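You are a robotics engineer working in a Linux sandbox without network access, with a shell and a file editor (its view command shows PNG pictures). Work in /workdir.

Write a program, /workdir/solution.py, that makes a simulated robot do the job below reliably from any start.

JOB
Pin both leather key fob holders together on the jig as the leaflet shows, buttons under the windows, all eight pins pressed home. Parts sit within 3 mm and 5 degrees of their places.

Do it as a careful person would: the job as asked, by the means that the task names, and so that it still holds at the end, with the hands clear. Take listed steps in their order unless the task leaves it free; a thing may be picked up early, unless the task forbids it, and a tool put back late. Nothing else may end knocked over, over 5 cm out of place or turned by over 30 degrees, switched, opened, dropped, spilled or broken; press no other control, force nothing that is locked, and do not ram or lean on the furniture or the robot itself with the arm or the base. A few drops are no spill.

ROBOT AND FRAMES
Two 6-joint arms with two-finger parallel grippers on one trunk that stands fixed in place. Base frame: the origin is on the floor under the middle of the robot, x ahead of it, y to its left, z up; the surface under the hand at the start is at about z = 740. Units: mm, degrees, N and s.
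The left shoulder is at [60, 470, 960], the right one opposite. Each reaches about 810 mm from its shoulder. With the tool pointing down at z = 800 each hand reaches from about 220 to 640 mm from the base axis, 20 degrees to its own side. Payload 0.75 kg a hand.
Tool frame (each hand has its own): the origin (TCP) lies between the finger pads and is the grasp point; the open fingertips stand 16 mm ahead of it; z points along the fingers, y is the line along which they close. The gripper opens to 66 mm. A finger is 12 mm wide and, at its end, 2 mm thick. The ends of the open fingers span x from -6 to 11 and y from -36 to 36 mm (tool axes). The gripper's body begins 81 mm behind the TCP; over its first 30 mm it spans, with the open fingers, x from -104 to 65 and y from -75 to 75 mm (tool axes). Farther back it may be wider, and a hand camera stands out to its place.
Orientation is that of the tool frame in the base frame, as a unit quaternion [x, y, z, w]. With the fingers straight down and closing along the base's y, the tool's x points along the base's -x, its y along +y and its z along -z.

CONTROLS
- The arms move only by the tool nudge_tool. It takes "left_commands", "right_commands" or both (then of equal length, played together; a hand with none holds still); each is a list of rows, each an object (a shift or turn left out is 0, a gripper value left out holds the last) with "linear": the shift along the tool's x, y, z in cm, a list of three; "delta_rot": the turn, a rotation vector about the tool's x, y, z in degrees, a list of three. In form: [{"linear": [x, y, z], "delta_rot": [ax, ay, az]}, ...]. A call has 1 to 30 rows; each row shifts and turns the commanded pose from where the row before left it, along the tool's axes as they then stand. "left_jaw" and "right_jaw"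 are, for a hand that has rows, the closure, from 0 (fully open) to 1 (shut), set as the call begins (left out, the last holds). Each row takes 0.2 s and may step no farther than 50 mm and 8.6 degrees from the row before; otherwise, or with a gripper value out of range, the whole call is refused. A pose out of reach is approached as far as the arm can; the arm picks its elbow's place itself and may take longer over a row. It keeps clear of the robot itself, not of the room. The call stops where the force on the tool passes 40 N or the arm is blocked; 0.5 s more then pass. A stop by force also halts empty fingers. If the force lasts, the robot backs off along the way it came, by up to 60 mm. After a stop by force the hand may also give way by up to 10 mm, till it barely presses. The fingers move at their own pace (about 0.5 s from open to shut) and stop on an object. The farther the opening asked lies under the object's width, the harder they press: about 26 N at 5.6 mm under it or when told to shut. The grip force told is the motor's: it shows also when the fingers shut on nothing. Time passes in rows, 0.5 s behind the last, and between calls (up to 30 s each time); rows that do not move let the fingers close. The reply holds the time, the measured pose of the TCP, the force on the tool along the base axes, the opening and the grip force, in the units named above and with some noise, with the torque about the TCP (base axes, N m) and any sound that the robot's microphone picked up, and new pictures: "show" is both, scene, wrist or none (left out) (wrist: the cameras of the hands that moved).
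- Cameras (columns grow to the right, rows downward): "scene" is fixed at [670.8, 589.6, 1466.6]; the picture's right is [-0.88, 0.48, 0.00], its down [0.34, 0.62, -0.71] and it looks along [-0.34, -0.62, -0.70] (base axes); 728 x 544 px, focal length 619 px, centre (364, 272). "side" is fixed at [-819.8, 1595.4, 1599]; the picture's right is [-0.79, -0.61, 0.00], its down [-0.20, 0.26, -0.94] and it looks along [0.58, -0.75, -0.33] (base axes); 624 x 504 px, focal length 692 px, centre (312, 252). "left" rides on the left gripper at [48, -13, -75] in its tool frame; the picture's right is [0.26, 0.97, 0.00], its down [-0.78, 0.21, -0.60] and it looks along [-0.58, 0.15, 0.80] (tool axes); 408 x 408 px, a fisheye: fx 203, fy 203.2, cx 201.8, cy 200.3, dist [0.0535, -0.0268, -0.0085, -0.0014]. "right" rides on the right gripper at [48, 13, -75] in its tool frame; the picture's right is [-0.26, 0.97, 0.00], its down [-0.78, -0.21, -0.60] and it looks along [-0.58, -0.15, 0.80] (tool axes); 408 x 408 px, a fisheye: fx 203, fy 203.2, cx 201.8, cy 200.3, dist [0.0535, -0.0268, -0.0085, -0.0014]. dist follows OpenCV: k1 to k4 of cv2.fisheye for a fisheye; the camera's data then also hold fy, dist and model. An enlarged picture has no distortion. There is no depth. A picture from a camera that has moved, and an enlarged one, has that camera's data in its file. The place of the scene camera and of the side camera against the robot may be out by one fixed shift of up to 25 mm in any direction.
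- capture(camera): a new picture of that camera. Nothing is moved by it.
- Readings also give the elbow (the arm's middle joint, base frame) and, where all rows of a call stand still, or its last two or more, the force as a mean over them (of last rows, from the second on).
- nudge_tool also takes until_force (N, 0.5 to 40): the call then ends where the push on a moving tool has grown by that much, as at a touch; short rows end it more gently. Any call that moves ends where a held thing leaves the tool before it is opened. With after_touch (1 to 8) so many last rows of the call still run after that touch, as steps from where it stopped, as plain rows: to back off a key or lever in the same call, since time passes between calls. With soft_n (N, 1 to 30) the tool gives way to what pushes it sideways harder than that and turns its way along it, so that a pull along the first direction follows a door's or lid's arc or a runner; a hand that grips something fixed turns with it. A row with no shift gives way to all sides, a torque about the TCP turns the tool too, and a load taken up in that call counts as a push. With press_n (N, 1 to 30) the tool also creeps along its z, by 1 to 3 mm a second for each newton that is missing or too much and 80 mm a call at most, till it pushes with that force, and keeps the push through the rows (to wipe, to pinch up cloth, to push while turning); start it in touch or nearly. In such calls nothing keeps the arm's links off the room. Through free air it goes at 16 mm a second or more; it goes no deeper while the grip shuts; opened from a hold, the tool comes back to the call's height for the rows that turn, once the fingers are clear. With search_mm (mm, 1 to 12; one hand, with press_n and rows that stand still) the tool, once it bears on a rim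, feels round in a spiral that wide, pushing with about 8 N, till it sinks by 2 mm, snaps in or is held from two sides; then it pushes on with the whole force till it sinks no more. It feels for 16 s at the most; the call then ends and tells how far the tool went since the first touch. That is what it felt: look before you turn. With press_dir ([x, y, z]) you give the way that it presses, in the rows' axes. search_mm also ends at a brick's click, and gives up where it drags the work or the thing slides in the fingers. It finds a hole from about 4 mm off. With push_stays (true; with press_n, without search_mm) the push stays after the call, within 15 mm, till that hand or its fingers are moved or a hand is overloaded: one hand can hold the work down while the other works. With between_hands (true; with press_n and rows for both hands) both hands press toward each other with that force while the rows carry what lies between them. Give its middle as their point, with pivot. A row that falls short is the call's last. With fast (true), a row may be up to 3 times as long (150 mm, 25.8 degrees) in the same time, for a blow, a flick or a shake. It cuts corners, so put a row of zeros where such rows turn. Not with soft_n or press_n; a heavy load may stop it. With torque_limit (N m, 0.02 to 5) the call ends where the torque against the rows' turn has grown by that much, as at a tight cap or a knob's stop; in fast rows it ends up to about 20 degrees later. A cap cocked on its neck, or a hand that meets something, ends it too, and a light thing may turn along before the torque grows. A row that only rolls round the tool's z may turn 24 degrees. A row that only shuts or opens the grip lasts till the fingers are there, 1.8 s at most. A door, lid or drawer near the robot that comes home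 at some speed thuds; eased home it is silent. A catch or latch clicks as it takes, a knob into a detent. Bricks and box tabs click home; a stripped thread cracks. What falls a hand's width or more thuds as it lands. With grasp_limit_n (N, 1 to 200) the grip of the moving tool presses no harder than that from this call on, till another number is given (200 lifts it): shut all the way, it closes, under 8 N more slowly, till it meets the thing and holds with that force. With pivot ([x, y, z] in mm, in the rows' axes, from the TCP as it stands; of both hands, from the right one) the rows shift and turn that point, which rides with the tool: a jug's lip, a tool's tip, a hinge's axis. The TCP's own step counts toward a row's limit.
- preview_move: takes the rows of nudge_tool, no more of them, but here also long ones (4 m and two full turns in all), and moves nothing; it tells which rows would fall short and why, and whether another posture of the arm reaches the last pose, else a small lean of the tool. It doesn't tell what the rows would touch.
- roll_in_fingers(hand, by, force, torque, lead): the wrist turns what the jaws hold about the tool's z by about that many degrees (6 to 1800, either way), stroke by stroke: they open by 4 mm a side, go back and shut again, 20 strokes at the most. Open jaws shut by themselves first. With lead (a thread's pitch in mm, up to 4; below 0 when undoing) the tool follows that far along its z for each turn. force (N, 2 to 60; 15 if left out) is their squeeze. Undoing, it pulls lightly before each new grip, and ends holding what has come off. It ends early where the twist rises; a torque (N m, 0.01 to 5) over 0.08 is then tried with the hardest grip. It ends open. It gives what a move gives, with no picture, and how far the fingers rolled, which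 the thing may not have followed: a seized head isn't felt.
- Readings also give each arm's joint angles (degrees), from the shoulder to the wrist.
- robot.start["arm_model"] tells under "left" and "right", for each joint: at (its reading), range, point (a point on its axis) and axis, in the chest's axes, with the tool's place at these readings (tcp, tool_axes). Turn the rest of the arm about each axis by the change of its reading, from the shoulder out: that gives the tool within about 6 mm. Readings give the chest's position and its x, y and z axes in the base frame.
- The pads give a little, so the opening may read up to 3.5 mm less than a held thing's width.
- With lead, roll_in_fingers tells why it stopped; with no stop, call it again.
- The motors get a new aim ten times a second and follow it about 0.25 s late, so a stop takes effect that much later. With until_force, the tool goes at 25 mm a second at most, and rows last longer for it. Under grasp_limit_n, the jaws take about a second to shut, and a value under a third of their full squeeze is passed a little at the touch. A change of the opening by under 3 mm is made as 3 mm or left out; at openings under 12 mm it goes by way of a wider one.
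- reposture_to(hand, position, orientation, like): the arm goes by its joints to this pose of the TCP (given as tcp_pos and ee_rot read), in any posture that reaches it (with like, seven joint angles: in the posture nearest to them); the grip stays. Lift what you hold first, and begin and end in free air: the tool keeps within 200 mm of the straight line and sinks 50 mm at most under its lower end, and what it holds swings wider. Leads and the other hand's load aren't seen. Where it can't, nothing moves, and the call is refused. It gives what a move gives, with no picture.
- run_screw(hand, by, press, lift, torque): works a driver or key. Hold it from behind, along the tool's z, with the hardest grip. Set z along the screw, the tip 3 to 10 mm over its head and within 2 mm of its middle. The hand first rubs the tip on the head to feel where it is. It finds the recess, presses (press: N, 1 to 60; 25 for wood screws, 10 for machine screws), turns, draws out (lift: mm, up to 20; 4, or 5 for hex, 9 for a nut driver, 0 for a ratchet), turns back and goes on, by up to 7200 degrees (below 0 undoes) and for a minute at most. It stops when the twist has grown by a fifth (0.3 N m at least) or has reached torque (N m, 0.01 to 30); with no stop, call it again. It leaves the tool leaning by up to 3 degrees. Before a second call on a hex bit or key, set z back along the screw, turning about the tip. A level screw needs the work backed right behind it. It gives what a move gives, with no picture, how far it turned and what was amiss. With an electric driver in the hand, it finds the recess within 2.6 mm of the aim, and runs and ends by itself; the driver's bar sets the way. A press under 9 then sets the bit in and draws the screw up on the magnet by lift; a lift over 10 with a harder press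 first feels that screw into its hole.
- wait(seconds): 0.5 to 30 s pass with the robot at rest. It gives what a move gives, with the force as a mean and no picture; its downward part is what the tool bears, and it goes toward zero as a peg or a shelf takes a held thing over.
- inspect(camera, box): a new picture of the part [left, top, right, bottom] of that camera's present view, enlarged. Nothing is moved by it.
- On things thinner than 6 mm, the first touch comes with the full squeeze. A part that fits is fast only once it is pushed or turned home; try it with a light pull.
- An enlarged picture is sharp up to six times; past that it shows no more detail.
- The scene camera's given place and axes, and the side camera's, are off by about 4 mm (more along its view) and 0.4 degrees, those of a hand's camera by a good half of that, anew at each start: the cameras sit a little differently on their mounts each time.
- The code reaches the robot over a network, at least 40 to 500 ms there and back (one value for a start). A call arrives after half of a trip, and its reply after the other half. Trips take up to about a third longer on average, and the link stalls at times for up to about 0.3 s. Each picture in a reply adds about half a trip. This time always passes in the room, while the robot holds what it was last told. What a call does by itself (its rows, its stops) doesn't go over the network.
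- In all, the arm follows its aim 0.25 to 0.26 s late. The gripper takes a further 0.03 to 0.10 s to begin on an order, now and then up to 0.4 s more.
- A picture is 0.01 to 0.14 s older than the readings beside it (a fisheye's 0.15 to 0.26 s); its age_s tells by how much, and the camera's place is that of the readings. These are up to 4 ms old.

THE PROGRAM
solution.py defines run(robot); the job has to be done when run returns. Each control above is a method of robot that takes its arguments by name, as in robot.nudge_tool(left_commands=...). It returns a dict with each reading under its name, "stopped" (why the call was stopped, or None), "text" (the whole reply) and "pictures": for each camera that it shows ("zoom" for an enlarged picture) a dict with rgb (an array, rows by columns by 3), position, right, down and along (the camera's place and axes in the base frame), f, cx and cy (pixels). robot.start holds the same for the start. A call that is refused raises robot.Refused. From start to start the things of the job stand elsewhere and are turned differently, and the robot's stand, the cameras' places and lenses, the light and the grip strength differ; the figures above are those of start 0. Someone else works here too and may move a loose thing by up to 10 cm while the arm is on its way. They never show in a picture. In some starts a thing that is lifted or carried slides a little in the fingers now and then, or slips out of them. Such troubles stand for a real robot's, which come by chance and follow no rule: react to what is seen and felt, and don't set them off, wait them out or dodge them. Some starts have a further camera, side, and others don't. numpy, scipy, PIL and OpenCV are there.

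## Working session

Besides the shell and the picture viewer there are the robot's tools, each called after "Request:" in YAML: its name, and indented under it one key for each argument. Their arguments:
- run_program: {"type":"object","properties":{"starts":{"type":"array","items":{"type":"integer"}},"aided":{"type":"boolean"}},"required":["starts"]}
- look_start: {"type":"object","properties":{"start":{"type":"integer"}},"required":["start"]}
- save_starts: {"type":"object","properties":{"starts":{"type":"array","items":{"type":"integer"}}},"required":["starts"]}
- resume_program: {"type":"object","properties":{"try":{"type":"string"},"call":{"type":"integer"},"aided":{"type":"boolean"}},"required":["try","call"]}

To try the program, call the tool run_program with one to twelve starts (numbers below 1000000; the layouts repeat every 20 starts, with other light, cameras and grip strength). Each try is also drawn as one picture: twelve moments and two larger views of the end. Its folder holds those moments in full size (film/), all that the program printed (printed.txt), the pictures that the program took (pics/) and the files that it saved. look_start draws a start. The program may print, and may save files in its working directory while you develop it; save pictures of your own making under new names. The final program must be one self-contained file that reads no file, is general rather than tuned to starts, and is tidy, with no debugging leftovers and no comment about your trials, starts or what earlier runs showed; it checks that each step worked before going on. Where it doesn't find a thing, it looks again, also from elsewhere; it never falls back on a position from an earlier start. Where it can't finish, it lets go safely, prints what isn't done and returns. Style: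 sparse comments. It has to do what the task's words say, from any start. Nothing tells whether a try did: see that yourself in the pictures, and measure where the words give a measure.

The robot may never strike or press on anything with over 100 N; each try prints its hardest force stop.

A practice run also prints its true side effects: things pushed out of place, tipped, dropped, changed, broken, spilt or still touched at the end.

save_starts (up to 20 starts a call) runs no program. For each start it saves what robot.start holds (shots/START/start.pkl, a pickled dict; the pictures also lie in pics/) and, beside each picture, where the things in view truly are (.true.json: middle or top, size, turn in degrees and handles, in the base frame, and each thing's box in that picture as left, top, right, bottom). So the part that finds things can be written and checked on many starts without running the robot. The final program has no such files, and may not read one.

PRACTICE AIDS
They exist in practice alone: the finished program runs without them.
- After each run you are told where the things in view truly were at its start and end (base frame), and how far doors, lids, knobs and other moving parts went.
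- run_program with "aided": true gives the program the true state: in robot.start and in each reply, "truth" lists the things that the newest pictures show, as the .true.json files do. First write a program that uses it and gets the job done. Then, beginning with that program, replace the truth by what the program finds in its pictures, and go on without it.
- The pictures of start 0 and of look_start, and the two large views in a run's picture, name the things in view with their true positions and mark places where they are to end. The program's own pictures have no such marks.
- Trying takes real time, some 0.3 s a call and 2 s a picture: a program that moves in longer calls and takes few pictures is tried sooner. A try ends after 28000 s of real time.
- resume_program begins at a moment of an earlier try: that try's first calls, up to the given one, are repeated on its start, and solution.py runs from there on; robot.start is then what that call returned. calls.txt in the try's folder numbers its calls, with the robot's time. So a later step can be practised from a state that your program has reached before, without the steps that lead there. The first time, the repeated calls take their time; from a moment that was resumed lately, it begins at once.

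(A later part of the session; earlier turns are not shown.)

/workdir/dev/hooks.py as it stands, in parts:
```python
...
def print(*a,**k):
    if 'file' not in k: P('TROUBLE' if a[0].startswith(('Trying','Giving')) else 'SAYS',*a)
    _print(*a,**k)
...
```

```bash
cd /workdir; cat src/e_bench.py
```

```text
# ---------------------------------------------------------------- what is where

LYING = rot_y(90)


def sure(result, share=0.5, count=30):
    return result.share >= share and result.count >= count


def spun_like(place, other):
    """A pin's pose, spun about its own axis to be as near as can be to another."""
    x = place[:3, :3].T @ other[:3, 0]
    return place @ pose(R=rot_z(math.degrees(math.atan2(x[1], x[0]))))


def best_of(tries):
    return max(tries, key=lambda t: t[0].count * t[0].share)


class Bench:
    """The model of the bench, kept in step with what the cameras see."""

    def __init__(self, robot):
        self.robot = robot
        self.arms = [Arm(robot, "left"), Arm(robot, "right")]
        self.board = Body("board", board_shape(), pose())
        self.jig = Body("jig", jig_shape(), pose([-9, 0, NEST_Z]))
        self.fixed = [self.board, self.jig] + [Body("rack", rack_shape(), pose([-120, 279 * k, BOARD_Z])) for k in (1, -1)]
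        self.fixed.append(Body("rests", rests_shape(), pose()))
        self.leaflet = Body("leaflet", leaflet_shape(), pose([190, -70, TABLE_Z + 2]))
        self.platform = Body("platform", platform_shape(), pose())
        self.parts = {}
        for k, colour in LEATHER.items():
            for kind, shape, y, z in (("plain shell", plain_shape(colour), 155, 765), ("welt", welt_shape(), 243, 759),
                                      ("window shell", window_shape(colour), 331, 759)):
                self.parts[kind, k] = Body(kind, shape, pose([35, k * y, z]), k)
        self.loose = list(self.parts.values())
        for k, colour in REMOTE.items():
            self.parts["remote", k] = Body("remote", remote_shape(colour), pose([0, 0, BOARD_Z + 8.9]), k)
        self.pin_shape = pin_shape()

    @property
    def pins(self):
        return [body for body in self.loose if body.kind == "pin"]

    def bodies(self, arm=None):
        resting = [b for b in self.loose if all(b is not a.held for a in self.arms)]
        return self.fixed + [self.leaflet, self.platform] + resting + (arm.riders() if arm else [])

    def place_of(self, kind, side):
        return self.jig.pose @ pose([0, side * NEST_Y, LAYERS[kind]])

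    def terrain(self, without=None, ghosts=()):
        return Terrain([b for b in self.bodies() if b is not without] + list(ghosts))

    def stacks(self):
        """The parts as they will lie on the jig."""
        return [Body(b.kind, b.shape, self.place_of(b.kind, b.side)) for b in self.parts.values()]

    # ---- pictures

    def picture(self, arm, around=None):
        """A new picture from the hand: the whole of it, or enlarged around some points."""
        if around is None:
            view = View(self.robot.capture(camera=arm.side)["pictures"][arm.side])
        else:
            arm.lens.pose = arm.pose @ arm.camera
            uv = arm.lens.project(around)[0]
            half = np.clip(np.ptp(uv, axis=0).max() / 2, 34, 150)
            middle = np.clip((uv.min(0) + uv.max(0)) / 2, half, arm.lens.size - half)
            box = [int(v) for v in (*(middle - half), *(middle + half))]
            view = View(self.robot.inspect(camera=arm.side, box=box)["pictures"]["zoom"])
        view.pose = arm.pose @ arm.camera
        return view

    def look(self, arm, around=None, skip=None, insist=True):
        """Takes a wide picture, and a close one if asked, and learns from them where the hand is."""
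        marks = [b for b in self.bodies() if b in self.fixed or (b.kind in LAYERS and b is not skip)]
        arm.note(self.robot.wait(seconds=0.5))
        arm.calibration.age(arm.q)
        views = [self.picture(arm)]
        if not self.register(arm, views, marks, (0.7, 4, 10) if insist else (0.7, 2)) and insist:
            raise Trouble(f"the {arm.side} camera can't make out the bench")
        if around is not None:
            views.append(self.picture(arm, around() if callable(around) else around))
        return views

    def sharpen(self, arm, views, marks):
        """Learns from a close picture just where the hand is against these marks."""
        calibration, scene, T = arm.calibration, self.bodies(arm), arm.pose
        calibration.doubt(0.3)
        result = fit_camera(views[1:], marks, scene, T[:3, 3], calibration.spread(arm.q), 3, arm.riders())
        if sure(result, 0.45, 30):
            calibration.learn(arm.q, views[1].pose @ inv(arm.camera), result.information)
        for view in views:
            view.pose = arm.pose @ arm.camera

    def register(self, arm, views, marks, doubts):
        calibration = arm.calibration
        for doubt in doubts:
            calibration.doubt(doubt)
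            scene, T = self.bodies(arm), arm.pose
            result = fit_camera(views, marks, scene, T[:3, 3], calibration.spread(arm.q), 4, arm.riders())
            if sure(result, 0.45, 60) or sure(result, 0.8, 30):
                calibration.learn(arm.q, views[0].pose @ inv(arm.camera), result.information)
                return True
            for view in views:
                view.pose = T @ arm.camera
        return False

    def measure_fingers(self, arm):
        """Finds how the camera sits against the fingertips."""
        tips = apply(arm.pose, box((-8, 14), (-40, 40), (2, 18)))
        view = self.picture(arm, tips)
        scene, T = self.bodies(arm), arm.pose
        result = fit_camera([view], arm.fingers, scene, view.pose[:3, 3].copy(), spread_of(2.5, 0.25), 4)
        if not sure(result, 0.5, 80):
            raise Trouble(f"the {arm.side} camera can't make out its fingers")
        arm.camera = inv(T) @ view.pose

    def measure_hold(self, arm, views):
        """Finds how the held thing sits in the fingers. Returns whether it could."""
        body, T, tries = arm.held, arm.pose, []
        for shift, angle in ((1.5, 3), (3, 7), (5, 14)):
            spread = np.kron(np.eye(2), T[:3, :3]) @ spread_of([shift, 0.5, shift], [0.5 * angle, angle, 0.5 * angle])
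            tries.append((fit_body(views, body, self.bodies(arm), spread, 4, apply(T, PAD)), body.pose))
            if sure(tries[-1][0], 0.65, 25):
                break
        result, place = best_of(tries)
        if sure(result, 0.45, 25):
            arm.hold = inv(T) @ place
        return sure(result, 0.45, 25)

    # ---- finding things

    def find_kit(self, view):
        """Finds the board with its kit in a picture, wherever it lies in front of the robot."""
        kit, best = self.fixed + self.loose, (Fit(), view.read)
        starts = [(x, y, 0) for x in range(380, 661, 40) for y in range(-160, 161, 40)]
        for start in sorted(starts, key=lambda p: math.dist(p, (500, -40, 0))):
            view.pose = shifted(view.read, -np.array(start))
            result = fit_camera([view], kit, kit, self.jig.at, spread_of([20, 20, 12], [0.5, 0.5, 3]), 4)
            if result.count > best[0].count:
                best = result, view.pose
            if sure(result, 0.6, 200):
                break
        if not sure(best[0], 0.4, 150):
            return False
        M = view.read @ inv(best[1])
        M = pose([*apply(M, BOARD_Z * UP)[:2], 0], rot_z(yaw_of(M)))
        for body in kit + [self.leaflet]:
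            body.pose = M @ body.pose
        view.pose = M @ best[1]
        return True

    def find_leaflet(self, views):
        tries = []
        for x in (160, 195, 230):
            for y in range(-200, 121, 64):
                self.leaflet.pose = self.board.pose @ pose([x, y, TABLE_Z + 2])
                spread = spread_of([18, 30, 0.1], [0.01, 0.01, 5])
                tries.append((fit_body(views, self.leaflet, self.bodies(), spread), self.leaflet.pose))
        self.leaflet.pose = max(tries, key=lambda t: t[0].count)[1]

    def refit(self, arm, views, body, start, shift, angle):
        """Fits a thing that lies about, within the freedom that its lying leaves it. Returns the fit and the pose."""
        body.pose = start
        level = abs(lean_of(body.pose) - 90 * (body.kind == "pin")) < 2
        tilt = (1 if body.kind == "pin" else 0.3 + 0.1 * angle) if level else 0.7 * angle
        spread = spread_of([shift, shift, 0.3 + (0.05 if level else 0.4) * shift], [tilt, tilt, angle])
        return fit_body(views, body, self.bodies(arm), spread, 4), body.pose

    def guesses(self, body, place, view):
        """The ways in which a thing spotted at this place may be lying."""
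        terrain, eye, rind = self.terrain(body), view.pose[:3, 3], rind_of(body.shape)
        ray, turns = unit(place[:3, 3] - eye), [place[:3, :3], rot_z(180) @ place[:3, :3]]
        near = apply(place, np.vstack([rind, rind * [-1, -1, -1]]) * 1.2)
        floor = terrain.under(near)
        if np.ptp(floor) > 3:
            uphill = np.r_[(floor - floor.mean()) @ near[:, :2], 0]
            for R, angle in [(R, angle) for R in turns for angle in (14, 30)]:
                turns.append(turn(angle * unit(np.cross(-R[:, 2] if body.kind == "pin" else uphill, UP))) @ R)
        poses = []
        for R in turns + [rot_y(180)] * (body.kind == "pin"):
            for dx, dy in ((0, 0), (-6, -6), (-6, 6), (6, -6), (6, 6)):
                at = place[:3, 3]
                for _ in range(2):
                    z = terrain.lowered(body.shape, pose(at + [dx, dy, 0], R))[2, 3]
                    at = eye + ray * (z - eye[2]) / ray[2]
                if all(M[1] is not R or abs(M[0][2] - z) > 4 for M in poses):
                    poses.append((at, R))
        return [pose(at, R) for at, R in poses]

    def confirm(self, arm, body, place, wide):
        """Looks closely at a place where a thing was spotted, and puts it in the model if it is there."""
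        before, body.pose = body.pose, place
        radius = np.linalg.norm(corners_of(body) - body.at, axis=1).max()
        view = self.picture(arm, body.at + radius * np.vstack([np.eye(3), -np.eye(3)]))
        result, body.pose = best_of([self.refit(arm, [view], body, M, 3, 9) for M in self.guesses(body, place, wide)])
        twin = any(b is not body and b.kind == body.kind and math.dist(b.at, body.at) < 9 for b in self.loose)
        if twin or not sure(result, 0.5, 25):
            body.pose = before
            return False
        if body not in self.loose:
            self.loose.append(body)
        return True

    def spy(self, arm, body, shift=np.zeros(3)):
        """Brings the pose of a thing under the hand up to date; it may have gone by up to shift. Returns whether it could."""
        before = body.pose
        views = self.look(arm, lambda: np.vstack([corners_of(body, 4) + k * shift for k in (0, 1)]), body, False)
        tries = [self.refit(arm, views, body, shifted(before, k * shift), 3, 4)
                 for k in np.linspace(0, 1, 1 + int(np.linalg.norm(shift) / 3.5))]
        if not sure(best_of(tries)[0], 0.65):
            tries.append(self.refit(arm, views, body, before, 7, 12))
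        if not sure(best_of(tries)[0], 0.55):
            level = rot_z(yaw_of(before)) if body.kind != "pin" else rot_z(yaw_of(before[:, 2:])) @ LYING
            tries += [self.refit(arm, views, body, M, 3, 9) for M in self.guesses(body, pose(before[:3, 3], level), views[0])]
        result, place = best_of(tries)
        found = sure(result, 0.48)
        body.pose = before if not found else spun_like(place, before) if body.kind == "pin" else place
        return found

    def track(self, arm, views, body):
        """Follows a part that may have slid on its stack. Returns whether it is still to be seen."""
        before, tries = body.pose, []
        for shift in (1, 3):
            body.pose = before
            spread = spread_of([shift, shift, 0.01], [0.01, 0.01, shift])
            tries.append((fit_body(views, body, self.bodies(arm), spread, 4), body.pose))
        result, place = best_of(tries)
        body.pose = place if sure(result, 0.45) else before
        return sure(result, 0.45)

    def seek(self, arm, view, body, most=1):
        """Looks in a wide picture for a thing that is not in the model, or for more pins."""
        rest = {"pin": 752, "remote": BOARD_Z + 8.9, "plain shell": 760}.get(body.kind, 755)
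        probe = Body(body.kind, body.shape, pose([0, 0, rest], LYING if body.kind == "pin" else np.eye(3)))
        scene, eye, misses = self.bodies(arm), view.pose[:3, 3], 0
        for place in spot(view, probe, scene, *(self.board.at[:2] + [[-260, -520], [260, 520]])):
            ray = unit(place[:3, 3] - eye)
            first = scene[cast(scene, eye, ray[None])[1][0]]
            if first.kind in ("finger", "palm", "platform", "leaflet") or ray[2] > -0.55:
                continue
            if any(np.linalg.norm(np.cross(b.at - eye, ray)) < 8 for b in self.loose if b.kind == body.kind):
                continue
            if self.confirm(arm, body, place, view):
                body, most = Body("pin", self.pin_shape, pose()), most - 1
            else:
                misses += 1
            if most == 0 or misses == (5 if probe.kind == "pin" else 2):
                return

    @property
    def missing(self):
        return [body for body in self.parts.values() if body not in self.loose]

    def seek_missing(self, arm, view):
        for body in self.missing:
            self.seek(arm, view, body)
        if len(self.pins) < 8:
            self.seek(arm, view, Body("pin", self.pin_shape, pose()), 8 - len(self.pins))
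```

```bash
cd /workdir; cat src/f_plan.py; cat src/a_geom.py
```

```text
# ---------------------------------------------------------------- choosing grasps and ways

# For each way to pinch a part: the fingers' turn on it, the width, the opening, their lowest corner's height, a cost.
PINCHES = {"plain shell": [(0, 58, 66, -0.7, 0)], "welt": [(0, 58, 66, 0.6, 0)], "window shell": [(0, 41.5, 50, 3.9, 0)],
           "remote": [(0, 35, 49, -1.5, 0), (90, 58, 66, -1.5, 3)]}
STOP_COST, DEAD_END_COST = 12, 40


def grid(*ranges):
    return [a.ravel().astype(float) for a in np.meshgrid(*ranges, indexing="ij")]


class Grasps:
    """Poses of the tool in a thing's own axes, each with the width pinched, the opening and a cost."""

    def __init__(self, tools, width, opening, cost):
        self.tools = tools
        self.width, self.opening, self.cost = (a + np.zeros(tools.shape[:-2]) for a in (width, opening, cost))

    def __getitem__(self, i):
        return Grasps(self.tools[i], self.width[i], self.opening[i], self.cost[i])


def part_grasps(kind):
    reach = {"remote": 6, "window shell": 12}.get(kind, 24)
    alongs, sways = ((-1, 0, 1), (-30, -15, 0, 15, 30)) if kind == "remote" else ((-1, -0.5, 0, 0.5, 1), [0])
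    way, tilt, roll, along, sway, wide = grid(range(len(PINCHES[kind])), range(-55, 56, 5), (0, 180), alongs, sways, (1, 0))
    yaw, width, opening, low, cost = np.array(PINCHES[kind])[way.astype(int)].T
    across = hinge(2, yaw) @ hinge(0, sway)
    R = across @ hinge(1, 180 - tilt) @ hinge(2, roll)
    a = np.radians(tilt)
    tip = np.column_stack([along * reach - 4 * (kind == "welt") + 2 * np.sin(a), 0 * a, low + 5 * np.abs(np.sin(a))])
    view = np.abs(tilt + np.where(roll > 0, -25, 25))
    cost = cost + view / 25 + np.abs(along) * 1.5 + 2 * (1 - wide)
    return Grasps(pose(np.einsum("nij,nj->ni", across, tip) - R @ PAD, R), width,
                  np.where(wide, opening, width + 5), cost)


def pin_grasps(bends, rolls, level=0.0, width=2 * PIN_RADIUS, depths=(3.2, 2), cost=0):
    """The fingers take the pin at a level along it, and point along the needle or off it by bend."""
    bend, roll, depth, wide = grid(bends, rolls, depths, (1, 0))
    R = hinge(1, 180 - bend) @ hinge(2, roll)
    cost = cost + np.abs(bend - 58) / 15 + 2 * (depths[0] - depth) + 2 * (1 - wide)
    tip = level * UP - np.einsum("nij,nj->ni", R, PAD - np.outer(depth, UP))
    return Grasps(pose(tip, R), width, width + np.where(wide, 10.8, 4.8), cost)


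@functools.lru_cache(None)
def grasps_for(kind, last_leg):
    if kind != "pin":
        return part_grasps(kind)
    if last_leg:
        return pin_grasps((35, 45, 52, 60), [180])
    sets = [pin_grasps((35, 45, 52, 60, 68, 76, 90, 105, 120, 135, 150, 165), (0, 180)),
            pin_grasps((45, 60, 75, 90, 105), (0, 180), PIN_COLLAR + 0.5, 7.7, (2.5, 1.5), 4)]
    return Grasps(*(np.concatenate([vars(s)[name] for s in sets]) for name in ("tools", "width", "opening", "cost")))


def touches(rolls):
    """The shut fingertips from all sides, with their lowest point on the origin."""
    heading, tilt, roll = grid(range(0, 360, 15), range(0, 51, 10), rolls)
    R = tool_axes(heading, tilt, roll)
    lowest = PAD - np.sign(R[:, 2].round(3)) * [5, 1.5, 0]
    return Grasps(pose(-np.einsum("nij,nj->ni", R, lowest), R), 0, 0, np.abs(tilt - 12) / 15 + np.abs(roll - 180) / 90)


def variants(body, place):
    """All the poses that come to the same for this thing."""
    if body.kind != "pin":
        return place[None]
    return spun_like(place, pose(R=LYING)) @ pose(R=hinge(2, np.arange(0.0, 360, 10)))


def strain(arm, T):
    """A cost for tool poses that rises near the arm's limits, and near poses at which something went wrong."""
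    cost, down = np.full(T.shape[:-2], np.inf), T[..., 2, 2] < -0.15
    room = np.minimum(*(arm.chain.room(arm.calibration.joints_for(shifted(T[down], h * UP))) for h in (0, 40)))
    cost[down] = np.where(room > 5, (np.maximum(24 - room, 0) / 8) ** 2, np.inf)
    for snag in arm.snags:
        near = np.linalg.norm(T[..., :3, 3] - snag[:3, 3], axis=-1) < 30
        cost += 4 * near * (np.sum(T[..., :3, :3] * snag[:3, :3], axis=(-1, -2)) > 2.7)
    return cost + 12 * np.abs(T[..., 2, 1])


def cheapest(arm, terrain, T, opening, cost=0.0, slack=0.2):
    """For each row of tool poses, the cost and the number of the best that is in reach and clear."""
    cost, opening, rows = cost + strain(arm, T), np.broadcast_to(opening, T.shape[:2]), np.arange(len(T))
    checked = np.isinf(cost)
    while True:
        best = cost.argmin(1)
        i = np.flatnonzero(~checked[rows, best])
        if not len(i):
            return cost[rows, best], best
        j = best[i]
        clear, wider = (terrain.clearance(arm, T[i, j], opening[i, j], k) for k in (0, 2))
        cost[i, j] += np.where(clear > -slack, (wider < clear - 2) + 3 * np.maximum(-clear, 0), np.inf)
        checked[i, j] = True


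def free_places(bench, terrain, body):
    """Poses in which the thing can lie on the board, well clear of all else."""
    x, y, yaw = grid((-135, -105, -75, -45, 0, 45, 80), range(-320, 321, 40), range(0, 360, 30))
    R = LYING if body.kind == "pin" else np.eye(3)
    rind = rind_of(body.shape)
    places = bench.board.pose @ pose(np.column_stack([x, y, 0 * x + BOARD_Z - (rind @ R[2]).min()]), hinge(2, yaw) @ R)
    points = rind[::len(rind) // 60] @ np.swapaxes(places[:, :3, :3], 1, 2) + places[:, None, :3, 3]
    return places[(terrain.under(points, 6).max(1) < BOARD_Z + 1) & (terrain.under(points).min(1) > BOARD_Z - 1)]


class Leg:
    """One carry of a thing: from source to place, which is its goal or else a stop on the way."""

    def __init__(self, cost, arm, body, grasp, source, place, last):
        self.cost, self.arm, self.body, self.grasp = cost, arm, body, grasp
        self.source, self.place, self.last = source, place, last


class Planner:
    """Finds the next leg that brings one of some like things to a goal."""

    def __init__(self, bench, bodies, goal):
        self.bench, self.bodies, like = bench, bodies, bodies[0]
        self.goals, self.last_grasps = variants(like, goal), grasps_for(like.kind, True)
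        self.here = bench.terrain()
        self.there = bench.terrain(like if len(bodies) == 1 else None, [Body(like.kind, like.shape, goal)])
        self.around = {body: bench.terrain(body) if body.kind == "pin" else self.here for body in bodies}

    def reach(self, arm, terrain, places, grasps, extra=0.0, slack=0.2):
        return cheapest(arm, terrain, places @ grasps.tools[:, None], grasps.opening[:, None], extra, slack)

    def finishes(self):
        return {arm: self.reach(arm, self.there, self.goals, self.last_grasps) for arm in self.bench.arms}

    def stops(self):
        """Free places on the board, each with the cost of going on from there."""
        later = self.bench.terrain(None, self.bench.stacks())
        places = free_places(self.bench, later, self.bodies[0])
        onward = np.full(len(places), DEAD_END_COST, float)
        for arm, (finish, _) in self.finishes.items():
            cost = finish + self.last_grasps.cost
            good = np.argsort(cost)[:8]
            grasps = self.last_grasps[good]
            onward = np.minimum(onward, cheapest(arm, later, places[:, None] @ grasps.tools, grasps.opening, cost[good])[0])
        return places, onward + STOP_COST + np.linalg.norm(places[:, :2, 3] - self.bench.jig.at[:2], axis=1) / 200

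    def leg(self, arm, body, grasps, last, slack):
        sources, start = variants(body, body.pose), 0.0
        if arm.held is not body:
            start, source = self.reach(arm, self.around[body], sources, grasps, 0.0, slack)
        cost = grasps.cost + start
        good = np.argsort(cost)[:min(np.isfinite(cost).sum(), 10000 if last else 60)]
        if not len(good):
            return None
        places, extra = (self.goals, 0.0) if last else self.stops
        end, place = self.reach(arm, self.there if last else self.here, places, grasps[good], extra, slack)
        k = np.argmin(cost[good] + end)
        source = None if arm.held is body else sources[source[good[k]]]
        return Leg(cost[good[k]] + end[k], arm, body, grasps[good[k]], source, places[place[k]], last)

    def best(self, choices, slacks, may_finish):
        for slack in slacks:
            legs = []
            for last in (True, False)[not may_finish:]:
                if last or not any(leg.cost < STOP_COST + 3 for leg in legs):
                    legs += filter(None, (self.leg(arm, body, grasps, last, slack) for arm, body, grasps in choices(last)))
            if any(np.isfinite(leg.cost) for leg in legs):
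                return min(legs, key=lambda leg: leg.cost)
        return None

    def fetch(self, may_finish):
        return self.best(lambda last: [(arm, body, grasps_for(body.kind, last))
                                       for arm in self.bench.arms for body in self.bodies], (0.2, 0.8), may_finish)

    def go_on(self, arm, opening, may_finish):
        """The leg for what the hand holds, as it holds it."""
        grasps = Grasps(inv(arm.hold)[None], arm.gap, opening, 0)
        return self.best(lambda last: [(arm, arm.held, grasps)], (1.5, 4, 10), may_finish)


def boxed_in(bench, pin):
    """Whether a pin lies so near the jig that the stacks would be in the way of picking it up."""
    x, y, _ = apply(inv(bench.jig.pose), pin.at)
    if abs(x + 10) > 125 or abs(y) > 160:
        return False
    later, grasps = bench.terrain(pin, bench.stacks()), grasps_for("pin", True)
    tools = variants(pin, pin.pose) @ grasps.tools[:, None]
    cost = min(cheapest(arm, later, tools, grasps.opening[:, None])[0].min() for arm in bench.arms)
    return cost > 10 or later.under(apply(pin.pose, rind_of(pin.shape)), 3).max() > NEST_Z - 1


def way_out(bench, arm):
    """The shortest level shift that brings the held thing out from under the welts and their rings."""
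    body, T = arm.held, arm.pose
    roofs = [b for b in bench.loose if b.kind == "welt" and b is not body]
    roof, floor = Terrain(roofs), Terrain([b for b in bench.bodies() if b not in roofs])
    rind = apply(T @ arm.hold, rind_of(body.shape))
    ways = hinge(2, np.arange(0.0, 360, 30))[:, :, 0]
    for shift in [np.zeros(3)] + [length * way for length in (8, 16, 24, 32, 44) for way in ways]:
        if (roof.under(rind + shift, 3) < rind[:, 2] + 4).all():
            if not shift.any() or floor.clearance(arm, shifted(T, shift + 4 * UP)[None], arm.gap, 0, apply(inv(T), rind))[0] > 0:
                return shift
    return np.zeros(3)


def best_touch(bench, terrain, points, rolls, along=None):
    """The cost, the arm and the pose about the origin for shut fingertips that can touch all these points.

    Where along is given, the long side of their ends should lie that way.
    """
    tips, found = touches(rolls), []
    for arm in bench.arms:
        cost = tips.cost + sum(cheapest(arm, terrain, shifted(tips.tools, p)[:, None], 0)[0] for p in points)
        if along is not None:
            cost += 12 * (1 - (tips.tools[:, :3, 0] @ along) ** 2)
        found.append((cost.min(), arm, tips.tools[cost.argmin()]))
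    return min(found, key=lambda f: f[0])


def can_roll(body):
    return body.kind == "pin" and abs(body.pose[2, 2]) < 0.7


def plan_drag(bench, body, in_vain):
    """How a fingertip on a hemmed-in thing can roll or draw it into the open: cost, arm, tool, start and shift."""
    terrain, rind = bench.terrain(body), apply(body.pose, rind_of(body.shape))
    knob = apply(body.pose, [-10 * (body.kind == "remote"), 0, 0])
    if can_roll(body):
        top, ways, length = knob + PIN_RADIUS * UP, np.outer([1, -1], unit(np.cross(body.pose[:3, 2], UP))), 8
    else:
        top = rind[np.argmax(rind[:, 2] - 0.15 * np.linalg.norm(rind[:, :2] - knob[:2], axis=1))]
        ways, length = hinge(2, np.arange(0.0, 360, 30))[:, :, 0], 28
    options, floor = [], rind[:, 2].min()
    for way in ways:
        blocked = max((terrain.under(rind + k * length * way) - rind[:, 2]).max() for k in (0.3, 0.5, 0.8))
        near = [np.minimum(terrain.under(knob + k * way, level) - floor, 25) for k in (14, 25) for level in (4, 5, 6, 7)]
        tried = sum(math.dist(at, body.at) < 5 and way @ unit(shift) > 0.8 for at, shift in in_vain)
        options.append((4 * np.clip(blocked - 1, 0, 8) + np.abs(near).mean() + 8 * tried + way[0] / 2, way))
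    found = []
    for worth, way in sorted(options, key=lambda o: o[0])[:3]:
        ends = (-4, 12) if can_roll(body) else (0, length)
        cost, arm, tool = best_touch(bench, terrain, [top + k * way for k in ends], (0, 90, 180, 270),
                                     way if can_roll(body) else None)
        found.append((cost + worth, arm, tool, top, length * way))
    return min(found, key=lambda f: f[0])


def travel(bench, arm, q, **options):
    """Goes to these joint angles, lifting the arm at its shoulder wherever the way is not clear."""
    load = apply(arm.hold, rind_of(arm.held.shape)) if arm.held else ()
    steps = np.array([arm.q] + arm.line(arm.q, q, 20))
    ends = arm.calibration.true_pose(steps)
    reach = np.linalg.norm(ends[:, :2, 3] - arm.chain.shoulder[:2], axis=1)
    clear = bench.terrain().clearance(arm, ends, 66 if not arm.held else arm.gap, 3, load)
    lift = np.degrees(np.maximum(20 - clear, 0) / reach)
    lift = np.maximum.reduce([lift, np.r_[lift[1:], 0], np.r_[0, lift[:-1]]])
    steps[:, 1] -= lift
    path = list(steps[int(lift[0] == 0):]) + [q] * bool(lift[-1])
    if arm.follow(path, **options):
        raise Trouble(f"the {arm.side} arm was stopped on its way")
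"""Pins two leather key fob holders together on their jig.

Millimetres and degrees throughout. The arms' readings are only a first guess: every grasp and
every placing is steered by fitting a 3D model of the kit to the hand cameras' pictures.
"""
import copy
import functools
import math
import re

import cv2
import numpy as np
from scipy.spatial import ConvexHull
from scipy.spatial.transform import Rotation

UP = np.array([0.0, 0.0, 1.0])


# ---------------------------------------------------------------- geometry

def unit(v):
    v = np.asarray(v, float)
    return v / (np.linalg.norm(v, axis=-1, keepdims=True) + 1e-12)


def turn(v):
    return cv2.Rodrigues(np.radians(np.asarray(v, float)))[0]


def turn_of(R):
    return np.degrees(Rotation.from_matrix(R).as_rotvec())


def rot_y(a):
    c, s = math.cos(math.radians(a)), math.sin(math.radians(a))
    return np.array([[c, 0, s], [0, 1, 0], [-s, 0, c]])


def rot_z(a):
    c, s = math.cos(math.radians(a)), math.sin(math.radians(a))
    return np.array([[c, -s, 0], [s, c, 0], [0, 0, 1]])


def pose(p=(0, 0, 0), R=np.eye(3)):
    M = np.zeros(np.broadcast_shapes(np.shape(p)[:-1], np.shape(R)[:-2]) + (4, 4))
    M[..., :3, :3], M[..., :3, 3], M[..., 3, 3] = R, p, 1
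    return M


def inv(M):
    return pose(-M[:3, :3].T @ M[:3, 3], M[:3, :3].T)


def apply(M, X):
    return np.asarray(X, float) @ M[:3, :3].T + M[:3, 3]


def shifted(M, d):
    return pose(M[..., :3, 3] + d, M[..., :3, :3])


def twist(x, centre):
    """The motion that turns by x[3:] about centre and shifts by x[:3]."""
    R = turn(x[3:])
    return pose(centre + x[:3] - R @ centre, R)


def gap_between(A, B):
    """Shift and turn that lead from pose A to pose B, in base axes."""
    return np.r_[B[:3, 3] - A[:3, 3], turn_of(B[:3, :3] @ A[:3, :3].T)]


def yaw_of(M):
    return math.degrees(math.atan2(M[1, 0], M[0, 0]))


def lean_of(M):
    return math.degrees(math.acos(np.clip(M[2, 2], -1, 1)))


def wrap(a):
    return (a + 180) % 360 - 180


def frame_along(z):
    z = unit(z)
    x = unit(np.cross(UP, z)) if abs(z[2]) < 0.99 else unit(np.cross([0, 1, 0], z))
    return np.column_stack([x, np.cross(z, x), z])


def outline(a, b, r, z, centre=(0, 0), n=6):
    """A rounded rectangle of half sizes a and b, anticlockwise."""
    pts = []
    for k, (sx, sy) in enumerate(((1, 1), (-1, 1), (-1, -1), (1, -1))):
        for t in (np.linspace(0, 90, n + 1) if r > 0 else [45]):
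            t = math.radians(t + 90 * k)
            pts.append([centre[0] + sx * (a - r) + r * math.cos(t), centre[1] + sy * (b - r) + r * math.sin(t), z])
    pts = np.array(pts)
    return pts[np.linalg.norm(pts - np.roll(pts, 1, 0), axis=1) > 1e-6]


def ring(r, z, centre=(0, 0), n=24):
    t = np.arange(n) * 2 * np.pi / n
    return np.column_stack([centre[0] + r * np.cos(t), centre[1] + r * np.sin(t), np.full(n, float(z))])


def along_loop(loop, step):
    """Evenly spaced points on a closed line, and its direction at each."""
    seg = np.roll(loop, -1, 0) - loop
    length = np.linalg.norm(seg, axis=1)
    ends = np.r_[0, np.cumsum(length)]
    n = max(8, int(round(ends[-1] / step)))
    s = (np.arange(n) + 0.5) * ends[-1] / n
    i = np.searchsorted(ends, s) - 1
    return loop[i] + seg[i] * ((s - ends[i]) / length[i])[:, None], unit(seg[i])
```

```bash
cd /workdir; python -W error -c "
import numpy as np
print(np.__version__)
try: print([np.zeros(3)]*np.True_, [np.zeros(3)]*np.False_)
except Exception as e: print(repr(e))
"; grep -n '\] \* (' src/*.py; grep -n '\] \* [a-z]' src/*.py | head -30; python -m pyflakes --version; grep -n "above < gate + 2" /tmp/src_034/*.py
```

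```text
2.3.5
TypeError("can't multiply sequence by non-int of type 'numpy.bool'")
src/a_geom.py:115:    return loop[i] + seg[i] * ((s - ends[i]) / length[i])[:, None], unit(seg[i])
src/c_vision.py:29:        uv = X[..., :2] * (radius / side)[..., None] * self.focal + self.centre
src/c_vision.py:259:                on_level = view.pose[:2, 3] + rays[:, :2] * (level - view.pose[2, 3]) / np.minimum(rays[:, 2:], -1)
src/e_bench.py:186:        for R in turns + [rot_y(180)] * (body.kind == "pin"):
src/g_job.py:116:                path = [arm.calibration.joints_for(shifted(arm.pose, 6 * UP))] * (above < gate + 2)
src/g_job.py:150:        for force in np.arange(force - 14, 2, -14).tolist() + [0] * (force > 2):
src/g_job.py:458:        undone += [f"{8 - len(self.pressed)} of the eight pins are not pressed home"] * (len(self.pressed) < 8)
src/c_vision.py:29:        uv = X[..., :2] * (radius / side)[..., None] * self.focal + self.centre
src/c_vision.py:130:        line = self.uv[:, None] + t[None, :, None] * self.across[:, None]
src/c_vision.py:131:        side = np.where(self.marked, 0.4, 1.2)[:, None, None] * self.tangent[:, None]
src/c_vision.py:245:    level = body.at[2] + solid.centre[2] * body.pose[2, 2]
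src/d_arm.py:46:            p = p + R[..., 2] * length
src/d_arm.py:64:        w = M[..., :3, 3] - M[..., :3, 2] * c - self.shoulder
src/d_arm.py:93:        return self.x[:6] + self.x[6:12] + self.x[12:18] * self.chain.levers(q)
src/d_arm.py:178:        noise = (self.gearing[:, :3] * self.SHIFT_ERROR ** 2) @ self.gearing[:, :3].T
src/d_arm.py:223:        return self.fingers + [self.palm] + [self.held] * bool(self.held)
src/d_arm.py:236:        rows += [{"linear": [0, 0, 0]}] * still
src/f_plan.py:83:        cost += 4 * near * (np.sum(T[..., :3, :3] * snag[:3, :3], axis=(-1, -2)) > 2.7)
src/f_plan.py:261:    path = list(steps[int(lift[0] == 0):]) + [q] * bool(lift[-1])
src/g_job.py:134:        way = [4 * UP, 4 * UP + aside] * aside.any() + [aside + h * UP for h in np.linspace(0, height, 4)[1:]]
python3.13: No module named pyflakes
```

```bash
cd /workdir; cat src/b_model.py
```

```text
# ---------------------------------------------------------------- the kit's shapes

# Colours as a share of the board's.
COLOURS = {
    "board": (1, 1, 1), "table": (.5, .6, .52), "wood": (.78, .6, .42), "ply": (.7, .55, .35),
    "nest": (.7, .72, .77), "label": (.33, .4, .55), "tan": (1, .76, .49), "green": (.28, .41, .31),
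    "brown": (.6, .42, .33), "rack": (.97, .72, .48), "black": (.2, .2, .2), "blue": (.26, .33, .5),
    "red": (1.15, .4, .3), "white": (1.25, 1.25, 1.25), "brass": (.8, .6, .24), "steel": (.85, .85, .85),
    "finger": (.15, .15, .15), "paper": (1.35, 1.3, 1.2)}
LOG_COLOUR = {name: np.log(c) for name, c in COLOURS.items()}

TABLE_Z, BOARD_Z, NEST_Z, NEST_Y = 740.0, 752.0, 784.0, 56.0
BOARD_X, BOARD_Y = (-165.0, 115.0), 380.0
HOLES = [(x, y) for x in (36.5, -36.5) for y in (21.5, -21.5)]
FLANGE, WELT = 2.5, 5.0
LAYERS = {"plain shell": 1.2, "remote": 6.8, "welt": 3.4, "window shell": 8.7}
LEATHER = {1: "tan", -1: "green"}
REMOTE = {1: "black", -1: "blue"}
PIN_RADIUS, PIN_TOP, PIN_COLLAR, PIN_TIP = 6.1, 6.5, -16.0, -34.5
PAD = np.array([3.5, 0.0, 16.0])  # middle of the fingertips' ends, in tool axes


def planes_of(points):
    eq = ConvexHull(points).equations
    eq = eq[np.unique(np.round(eq, 3) + 0.0, axis=0, return_index=True)[1]]
    return eq[:, :3], -eq[:, 3]


def prism(a, b, r, z0, z1, centre=(0, 0)):
    return np.vstack([outline(a, b, r, z0, centre, 3), outline(a, b, r, z1, centre, 3)])


class Solid:
    """A convex piece, perhaps with a convex pocket. A smooth one is seen by its silhouette."""

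    def __init__(self, points, colour, pocket=None, smooth=False):
        self.points, self.colour, self.smooth = np.array(points, float), colour, smooth
        self.normals, self.offsets = planes_of(self.points)
        self.pocket = None if pocket is None else planes_of(pocket)
        self.centre = (self.points.min(0) + self.points.max(0)) / 2
        self.radius = np.linalg.norm(self.points - self.centre, axis=1).max()

    def hit(self, origin, rays):
        """Distance along each ray to this solid (inf for a miss) and the normal there."""
        near, far, face, _ = clip_rays(self.normals, self.offsets, origin, rays)
        normal = self.normals[face]
        if self.pocket is not None:
            p_near, p_far, _, p_face = clip_rays(*self.pocket, origin, rays)
            inside = (p_near < near) & (p_far > near)
            near = np.where(inside, p_far, near)
            normal = np.where(inside[:, None], -self.pocket[0][p_face], normal)
        return np.where((near < far) & (near > 0), near, np.inf), normal


def clip_rays(normals, offsets, origin, rays):
    slope = rays @ normals.T
    slope[np.abs(slope) < 1e-9] = 1e-9
    t = (offsets - normals @ origin) / slope
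    entering, leaving = np.where(slope < 0, t, -np.inf), np.where(slope > 0, t, np.inf)
    i, j, rows = entering.argmax(1), leaving.argmin(1), np.arange(len(rays))
    return entering[rows, i], leaving[rows, j], i, j


class Shape:
    """Solids, and the lines on them that show as edges. A line with an ink encloses a flat mark.

    The bulk, where given, is what the hands keep off in place of the solids.
    """

    def __init__(self):
        self.solids, self.lines, self.bulk = [], [], None

    def add(self, solid):
        self.solids.append(solid)
        return self

    def line(self, loop, ink=None, step=1.0):
        points, directions = along_loop(loop, step)
        self.lines.append((points, directions, ink, np.linalg.norm(np.ptp(loop, axis=0))))
        return self

    def block(self, a, b, r, z0, z1, colour, centre=(0, 0), pocket=None, foot=True, step=1.0):
        cut = None if pocket is None else prism(*pocket[:3], pocket[3], z1 + 1, centre)
        self.add(Solid(prism(a, b, r, z0, z1, centre), colour, cut))
        self.line(outline(a, b, r, z1, centre), step=step)
        if foot:
            self.line(outline(a, b, r, z0, centre), step=step)
        if pocket is not None:
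            self.line(outline(*pocket[:3], z1, centre), step=step)
        return self

    def holes(self, places, z, colour, r=1.6):
        for place in places:
            self.line(ring(r, z, place), LOG_COLOUR[colour] - 0.8, 0.5)
        return self


def platform_shape():
    return Shape().add(Solid(box((-300, 205), (-620, 620), (TABLE_Z, 845)), "finger"))


def board_shape():
    middle, half = sum(BOARD_X) / 2, (BOARD_X[1] - BOARD_X[0]) / 2
    s = Shape().add(Solid(prism(700, 900, 0, TABLE_Z - 20, TABLE_Z), "table"))
    s.block(half, BOARD_Y, 0, BOARD_Z - 0.3, BOARD_Z, "board", (middle, 0), foot=False, step=3)
    return s.add(Solid(prism(half, BOARD_Y, 0, TABLE_Z, BOARD_Z - 0.3, (middle, 0)), "ply"))


def rack_shape():
    s = Shape().block(12, 74, 0, 0, 21.2, "rack", foot=False, step=2)
    return s.holes([(0, y) for y in (-57, -19, 19, 57)], 21.2, "rack", 1.7)


def rests_shape():
    """The blocks that the leather parts lie on at first."""
    s = Shape()
    for k in (1, -1):
        s.block(20, 12, 0, BOARD_Z, 759, "rack", (35, 155.3 * k), foot=False, step=2)
        for x, y in ((-1.5, 243.3), (71.5, 243.3), (-1.5, 331.3), (71.5, 331.3)):
            s.block(4, 14.7, 0, BOARD_Z, 759, "rack", (x, y * k), foot=False, step=2)
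    return s


def jig_shape():
    """Its origin lies between the nests, level with their tops."""
    s = Shape().block(60, 100, 0, -31, -27.5, "black", (-6, 0), step=2)
    s.add(Solid(np.vstack([prism(58.6, 98.6, 0, -27.5, -16, (-6, 0)), outline(57, 97, 0, -14.2, (-6, 0))]),
                "wood", smooth=True))
    s.line(outline(5.2, 18.4, 0, -13.7, (-56, 0)), LOG_COLOUR["label"])
    for y in (NEST_Y, -NEST_Y):
        s.block(44, 29, 10, -14, 0, "nest", (0, y), (32.8, 21.3, 8, -6.5))
        s.holes([(hx, y + hy) for hx, hy in HOLES], 0, "nest", 1.5)
    return s


def plain_shape(colour):
    s = Shape().block(44, 29, 10, 0, FLANGE, colour, pocket=(29.7, 18.2, 7, -3.3))
    boss = np.vstack([prism(32.25, 20.75, 8, -4.5, 0), outline(30.75, 19.25, 7, -6, n=3)])
    s.add(Solid(boss, colour, prism(29.7, 18.2, 7, -3.3, 1)))
    return s.holes(HOLES, FLANGE, colour)


def welt_shape():
    s = Shape().block(44, 29, 10, 0, WELT, "brown", pocket=(29.7, 18.2, 7, -1))
    s.block(8, 7, 3, 0, WELT, "brown", (-48, 0)).holes(HOLES, WELT, "brown")
    s.bulk = [solid.points for solid in s.solids] + [ring(13, WELT, (-64, 0))]
    return s


def window_shape(colour):
    s = Shape().block(44, 29, 10, 0, FLANGE, colour).holes(HOLES, FLANGE, colour)
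    dome = np.vstack([prism(32.25, 20.75, 8, FLANGE, 10), outline(30.25, 18.75, 7, 12, n=3)])
    s.add(Solid(dome, colour, prism(8.1, 13, 4, 0, 13, (14.8, 0))))
    return s.line(outline(8.1, 13, 4, 11.7, (14.8, 0)))


def remote_shape(colour):
    body = [outline(22.1 + 6.9 * math.cos(t), 10.5 + 6.9 * math.cos(t), 0.7 + 6.9 * math.cos(t),
                    side * (2 + 6.9 * math.sin(t)), n=5)
            for side in (1, -1) for t in np.radians(np.linspace(0, 90, 6))]
    s = Shape().add(Solid(np.vstack(body), colour, smooth=True))
    for y, ink in ((5.67, "red"), (-5.67, "white")):
        s.line(outline(5.05, 4.6, 2.4, 9.6, (14.6, y)), LOG_COLOUR[ink], 0.7)
    return s


def pin_shape():
    """Its z runs from the tip to the head, its origin is the middle of the head."""
    s = Shape()
    head = [(5.15, PIN_TOP), (6, 5.5), (PIN_RADIUS, 4.5), (PIN_RADIUS, -4.8), (5.7, -5.8), (2.8, -7.7)]
    for colour, profile in (("brass", head), ("brass", [(2.75, -7.7), (2.75, -11.9)]),
                            ("brass", [(2.75, -11.9), (3.85, -13.7), (3.85, PIN_COLLAR)]),
                            ("steel", [(1.12, PIN_COLLAR), (1.12, -29.7), (0.12, PIN_TIP)])):
        s.add(Solid(np.vstack([ring(r, z, n=20) for r, z in profile]), colour, smooth=True))
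    return s


def leaflet_shape():
    """Its origin is the middle of its lower edge."""
    lean = pose(R=rot_y(30))
    s = Shape().add(Solid(apply(lean, box((0, 2), (-218, 218), (0, 291))), "paper"))
    s.line(apply(lean, [[0, -218, 0], [0, 218, 0], [0, 218, 291], [0, -218, 291]]), step=4)
    s.bulk = [apply(lean, box((-12, 2), (-235, 235), (z, z + 8))) for z in range(0, 310, 8)]
    return s


def box(xs, ys, zs):
    return np.array([[x, y, z] for x in xs for y in ys for z in zs], float)


def finger_shape(side):
    """In tool axes, for shut jaws; the first solid is the wedge that grips."""
    def section(back):
        return box((PAD[0] + 5 + 0.2 * back, PAD[0] - 5 - 0.35 * back),
                   (side * (0.1 * back - 0.13), side * (1.5 + 0.455 * back)), [PAD[2] - back])
    s = Shape().add(Solid(np.vstack([section(0), section(62)]), "finger", smooth=True))
    knuckle = [[20 + 11.5 * math.cos(t), side * y, -53 + 11.5 * math.sin(t)] for t in np.arange(10) * np.pi / 5
               for y in (7, 34)]
    return s.add(Solid(np.vstack([knuckle, box((-29, 27), (side * 6, side * 34), (-48, -80))]), "finger"))


def palm_shape(side):
    s = Shape().add(Solid(box((-24, 27), (-77, 77), (-78, -104)), "finger"))
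    s.add(Solid(box((-35, 35), (-35, 35), (-104, -230)), "finger"))
    s.add(Solid([[x, y, z] for y in (-28, 28) for x, z in ((-107, -96), (-122, -124), (-80, -146), (-20, -130),
                                                           (-20, -100))], "finger"))
    return s.add(Solid(box((27, 64), (-13 * side - 13, -13 * side + 13), (-70, -100)), "finger"))


class Body:
    def __init__(self, kind, shape, place, side=0):
        self.kind, self.shape, self.pose, self.side = kind, shape, place, side

    def __str__(self):
        return f"{self.shape.solids[0].colour} {self.kind}"

    @property
    def at(self):
        return self.pose[:3, 3]


def corners_of(body, margin=0.0):
    points = np.vstack([solid.points for solid in body.shape.solids])
    return apply(body.pose, box(*zip(points.min(0) - margin, points.max(0) + margin)))


def surface_of(solids, step=1.5):
    points = []
    for solid in solids:
        for corner in solid.points[ConvexHull(solid.points).simplices]:
            n = int(np.ptp(corner, axis=0).max() / step) + 1
            a, b = np.triu_indices(n + 1)
            points.append(np.column_stack([a, b - a, n - b]) / n @ corner)
    return np.vstack(points)


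# ---------------------------------------------------------------- keeping clear

MARGINS = np.array([1, 2, 3, 5, 8, 12, 18, 26])


@functools.lru_cache(None)
def rind_of(shape):
    points = surface_of(shape.solids)
    return points[np.unique(np.floor(points / 2.5), axis=0, return_index=True)[1]]


@functools.lru_cache(None)
def skin_of(shape):
    """Points over a part of the hand, closer together near the fingertips, each with its margin's number."""
    points = surface_of(shape.solids)
    level = np.searchsorted(MARGINS, np.minimum(0.4 + 0.06 * np.linalg.norm(points - PAD, axis=1), 8))
    cells = np.column_stack([np.floor(points / (1.2 + 1.3 * MARGINS[level])[:, None]), level])
    order = np.argsort(-np.linalg.norm(points - points.mean(0), axis=1))
    keep = order[np.unique(cells[order], axis=0, return_index=True)[1]]
    return points[keep], level[keep]


class Terrain:
    """The height of whatever stands at each place, as it is and grown by a range of margins."""
    CORNER, SIZE = np.array([0, -700]), (900, 1400)

    def __init__(self, bodies):
        self.height = np.full(self.SIZE, TABLE_Z, np.float32)
        hulls = [apply(b.pose, points) for b in bodies for points in b.shape.bulk or [s.points for s in b.shape.solids]]
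        for hull in sorted(hulls, key=lambda h: h[:, 2].max()):
            edge = cv2.convexHull(np.rint((hull[:, :2] - self.CORNER)[:, ::-1]).astype(np.int32))
            cv2.fillConvexPoly(self.height, edge, float(hull[:, 2].max()))

    def grown(self):
        maps = [self.height]
        for step in np.diff(MARGINS, prepend=0):
            maps.append(cv2.dilate(maps[-1], cv2.getStructuringElement(cv2.MORPH_ELLIPSE, (2 * step + 1,) * 2)))
        return np.array(maps[1:])

    def under(self, points, level=None):
        cell = np.clip(np.rint(points[..., :2] - self.CORNER).astype(int), 0, np.array(self.SIZE) - 1)
        i, j = cell[..., 0], cell[..., 1]
        return self.height[i, j] if level is None else self.grown[level, i, j]

    def lowered(self, shape, place):
        """The pose moved up or down till the shape rests on something."""
        points = apply(place, rind_of(shape))
        return shifted(place, (self.under(points) - points[:, 2]).max() * UP)

    def clearance(self, arm, T, opening, wider=0, load=()):
        """How far the hand at each pose may sink before it comes within its margins of something."""
        parts = [skin_of(body.shape) for body in arm.fingers + [arm.palm]]
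        parts.append((np.reshape(load, (-1, 3)), np.full(len(load), 2)))
        points, level = (np.concatenate(a) for a in zip(*parts))
        spread = np.repeat([f.side / 2 for f in arm.fingers] + [0, 0], [len(part[0]) for part in parts])
        opening, gaps = np.broadcast_to(opening, len(T)), [np.zeros(0)]
        for k in range(0, len(T), 200):
            M = T[k:k + 200]
            X = points @ np.swapaxes(M[:, :3, :3], 1, 2) + M[:, None, :3, 3]
            X += np.outer(opening[k:k + 200], spread)[..., None] * M[:, None, :3, 1]
            gaps.append((X[..., 2] - self.under(X, np.minimum(level + wider, 7)) - 0.6 * MARGINS[level]).min(1))
        return np.concatenate(gaps)
```

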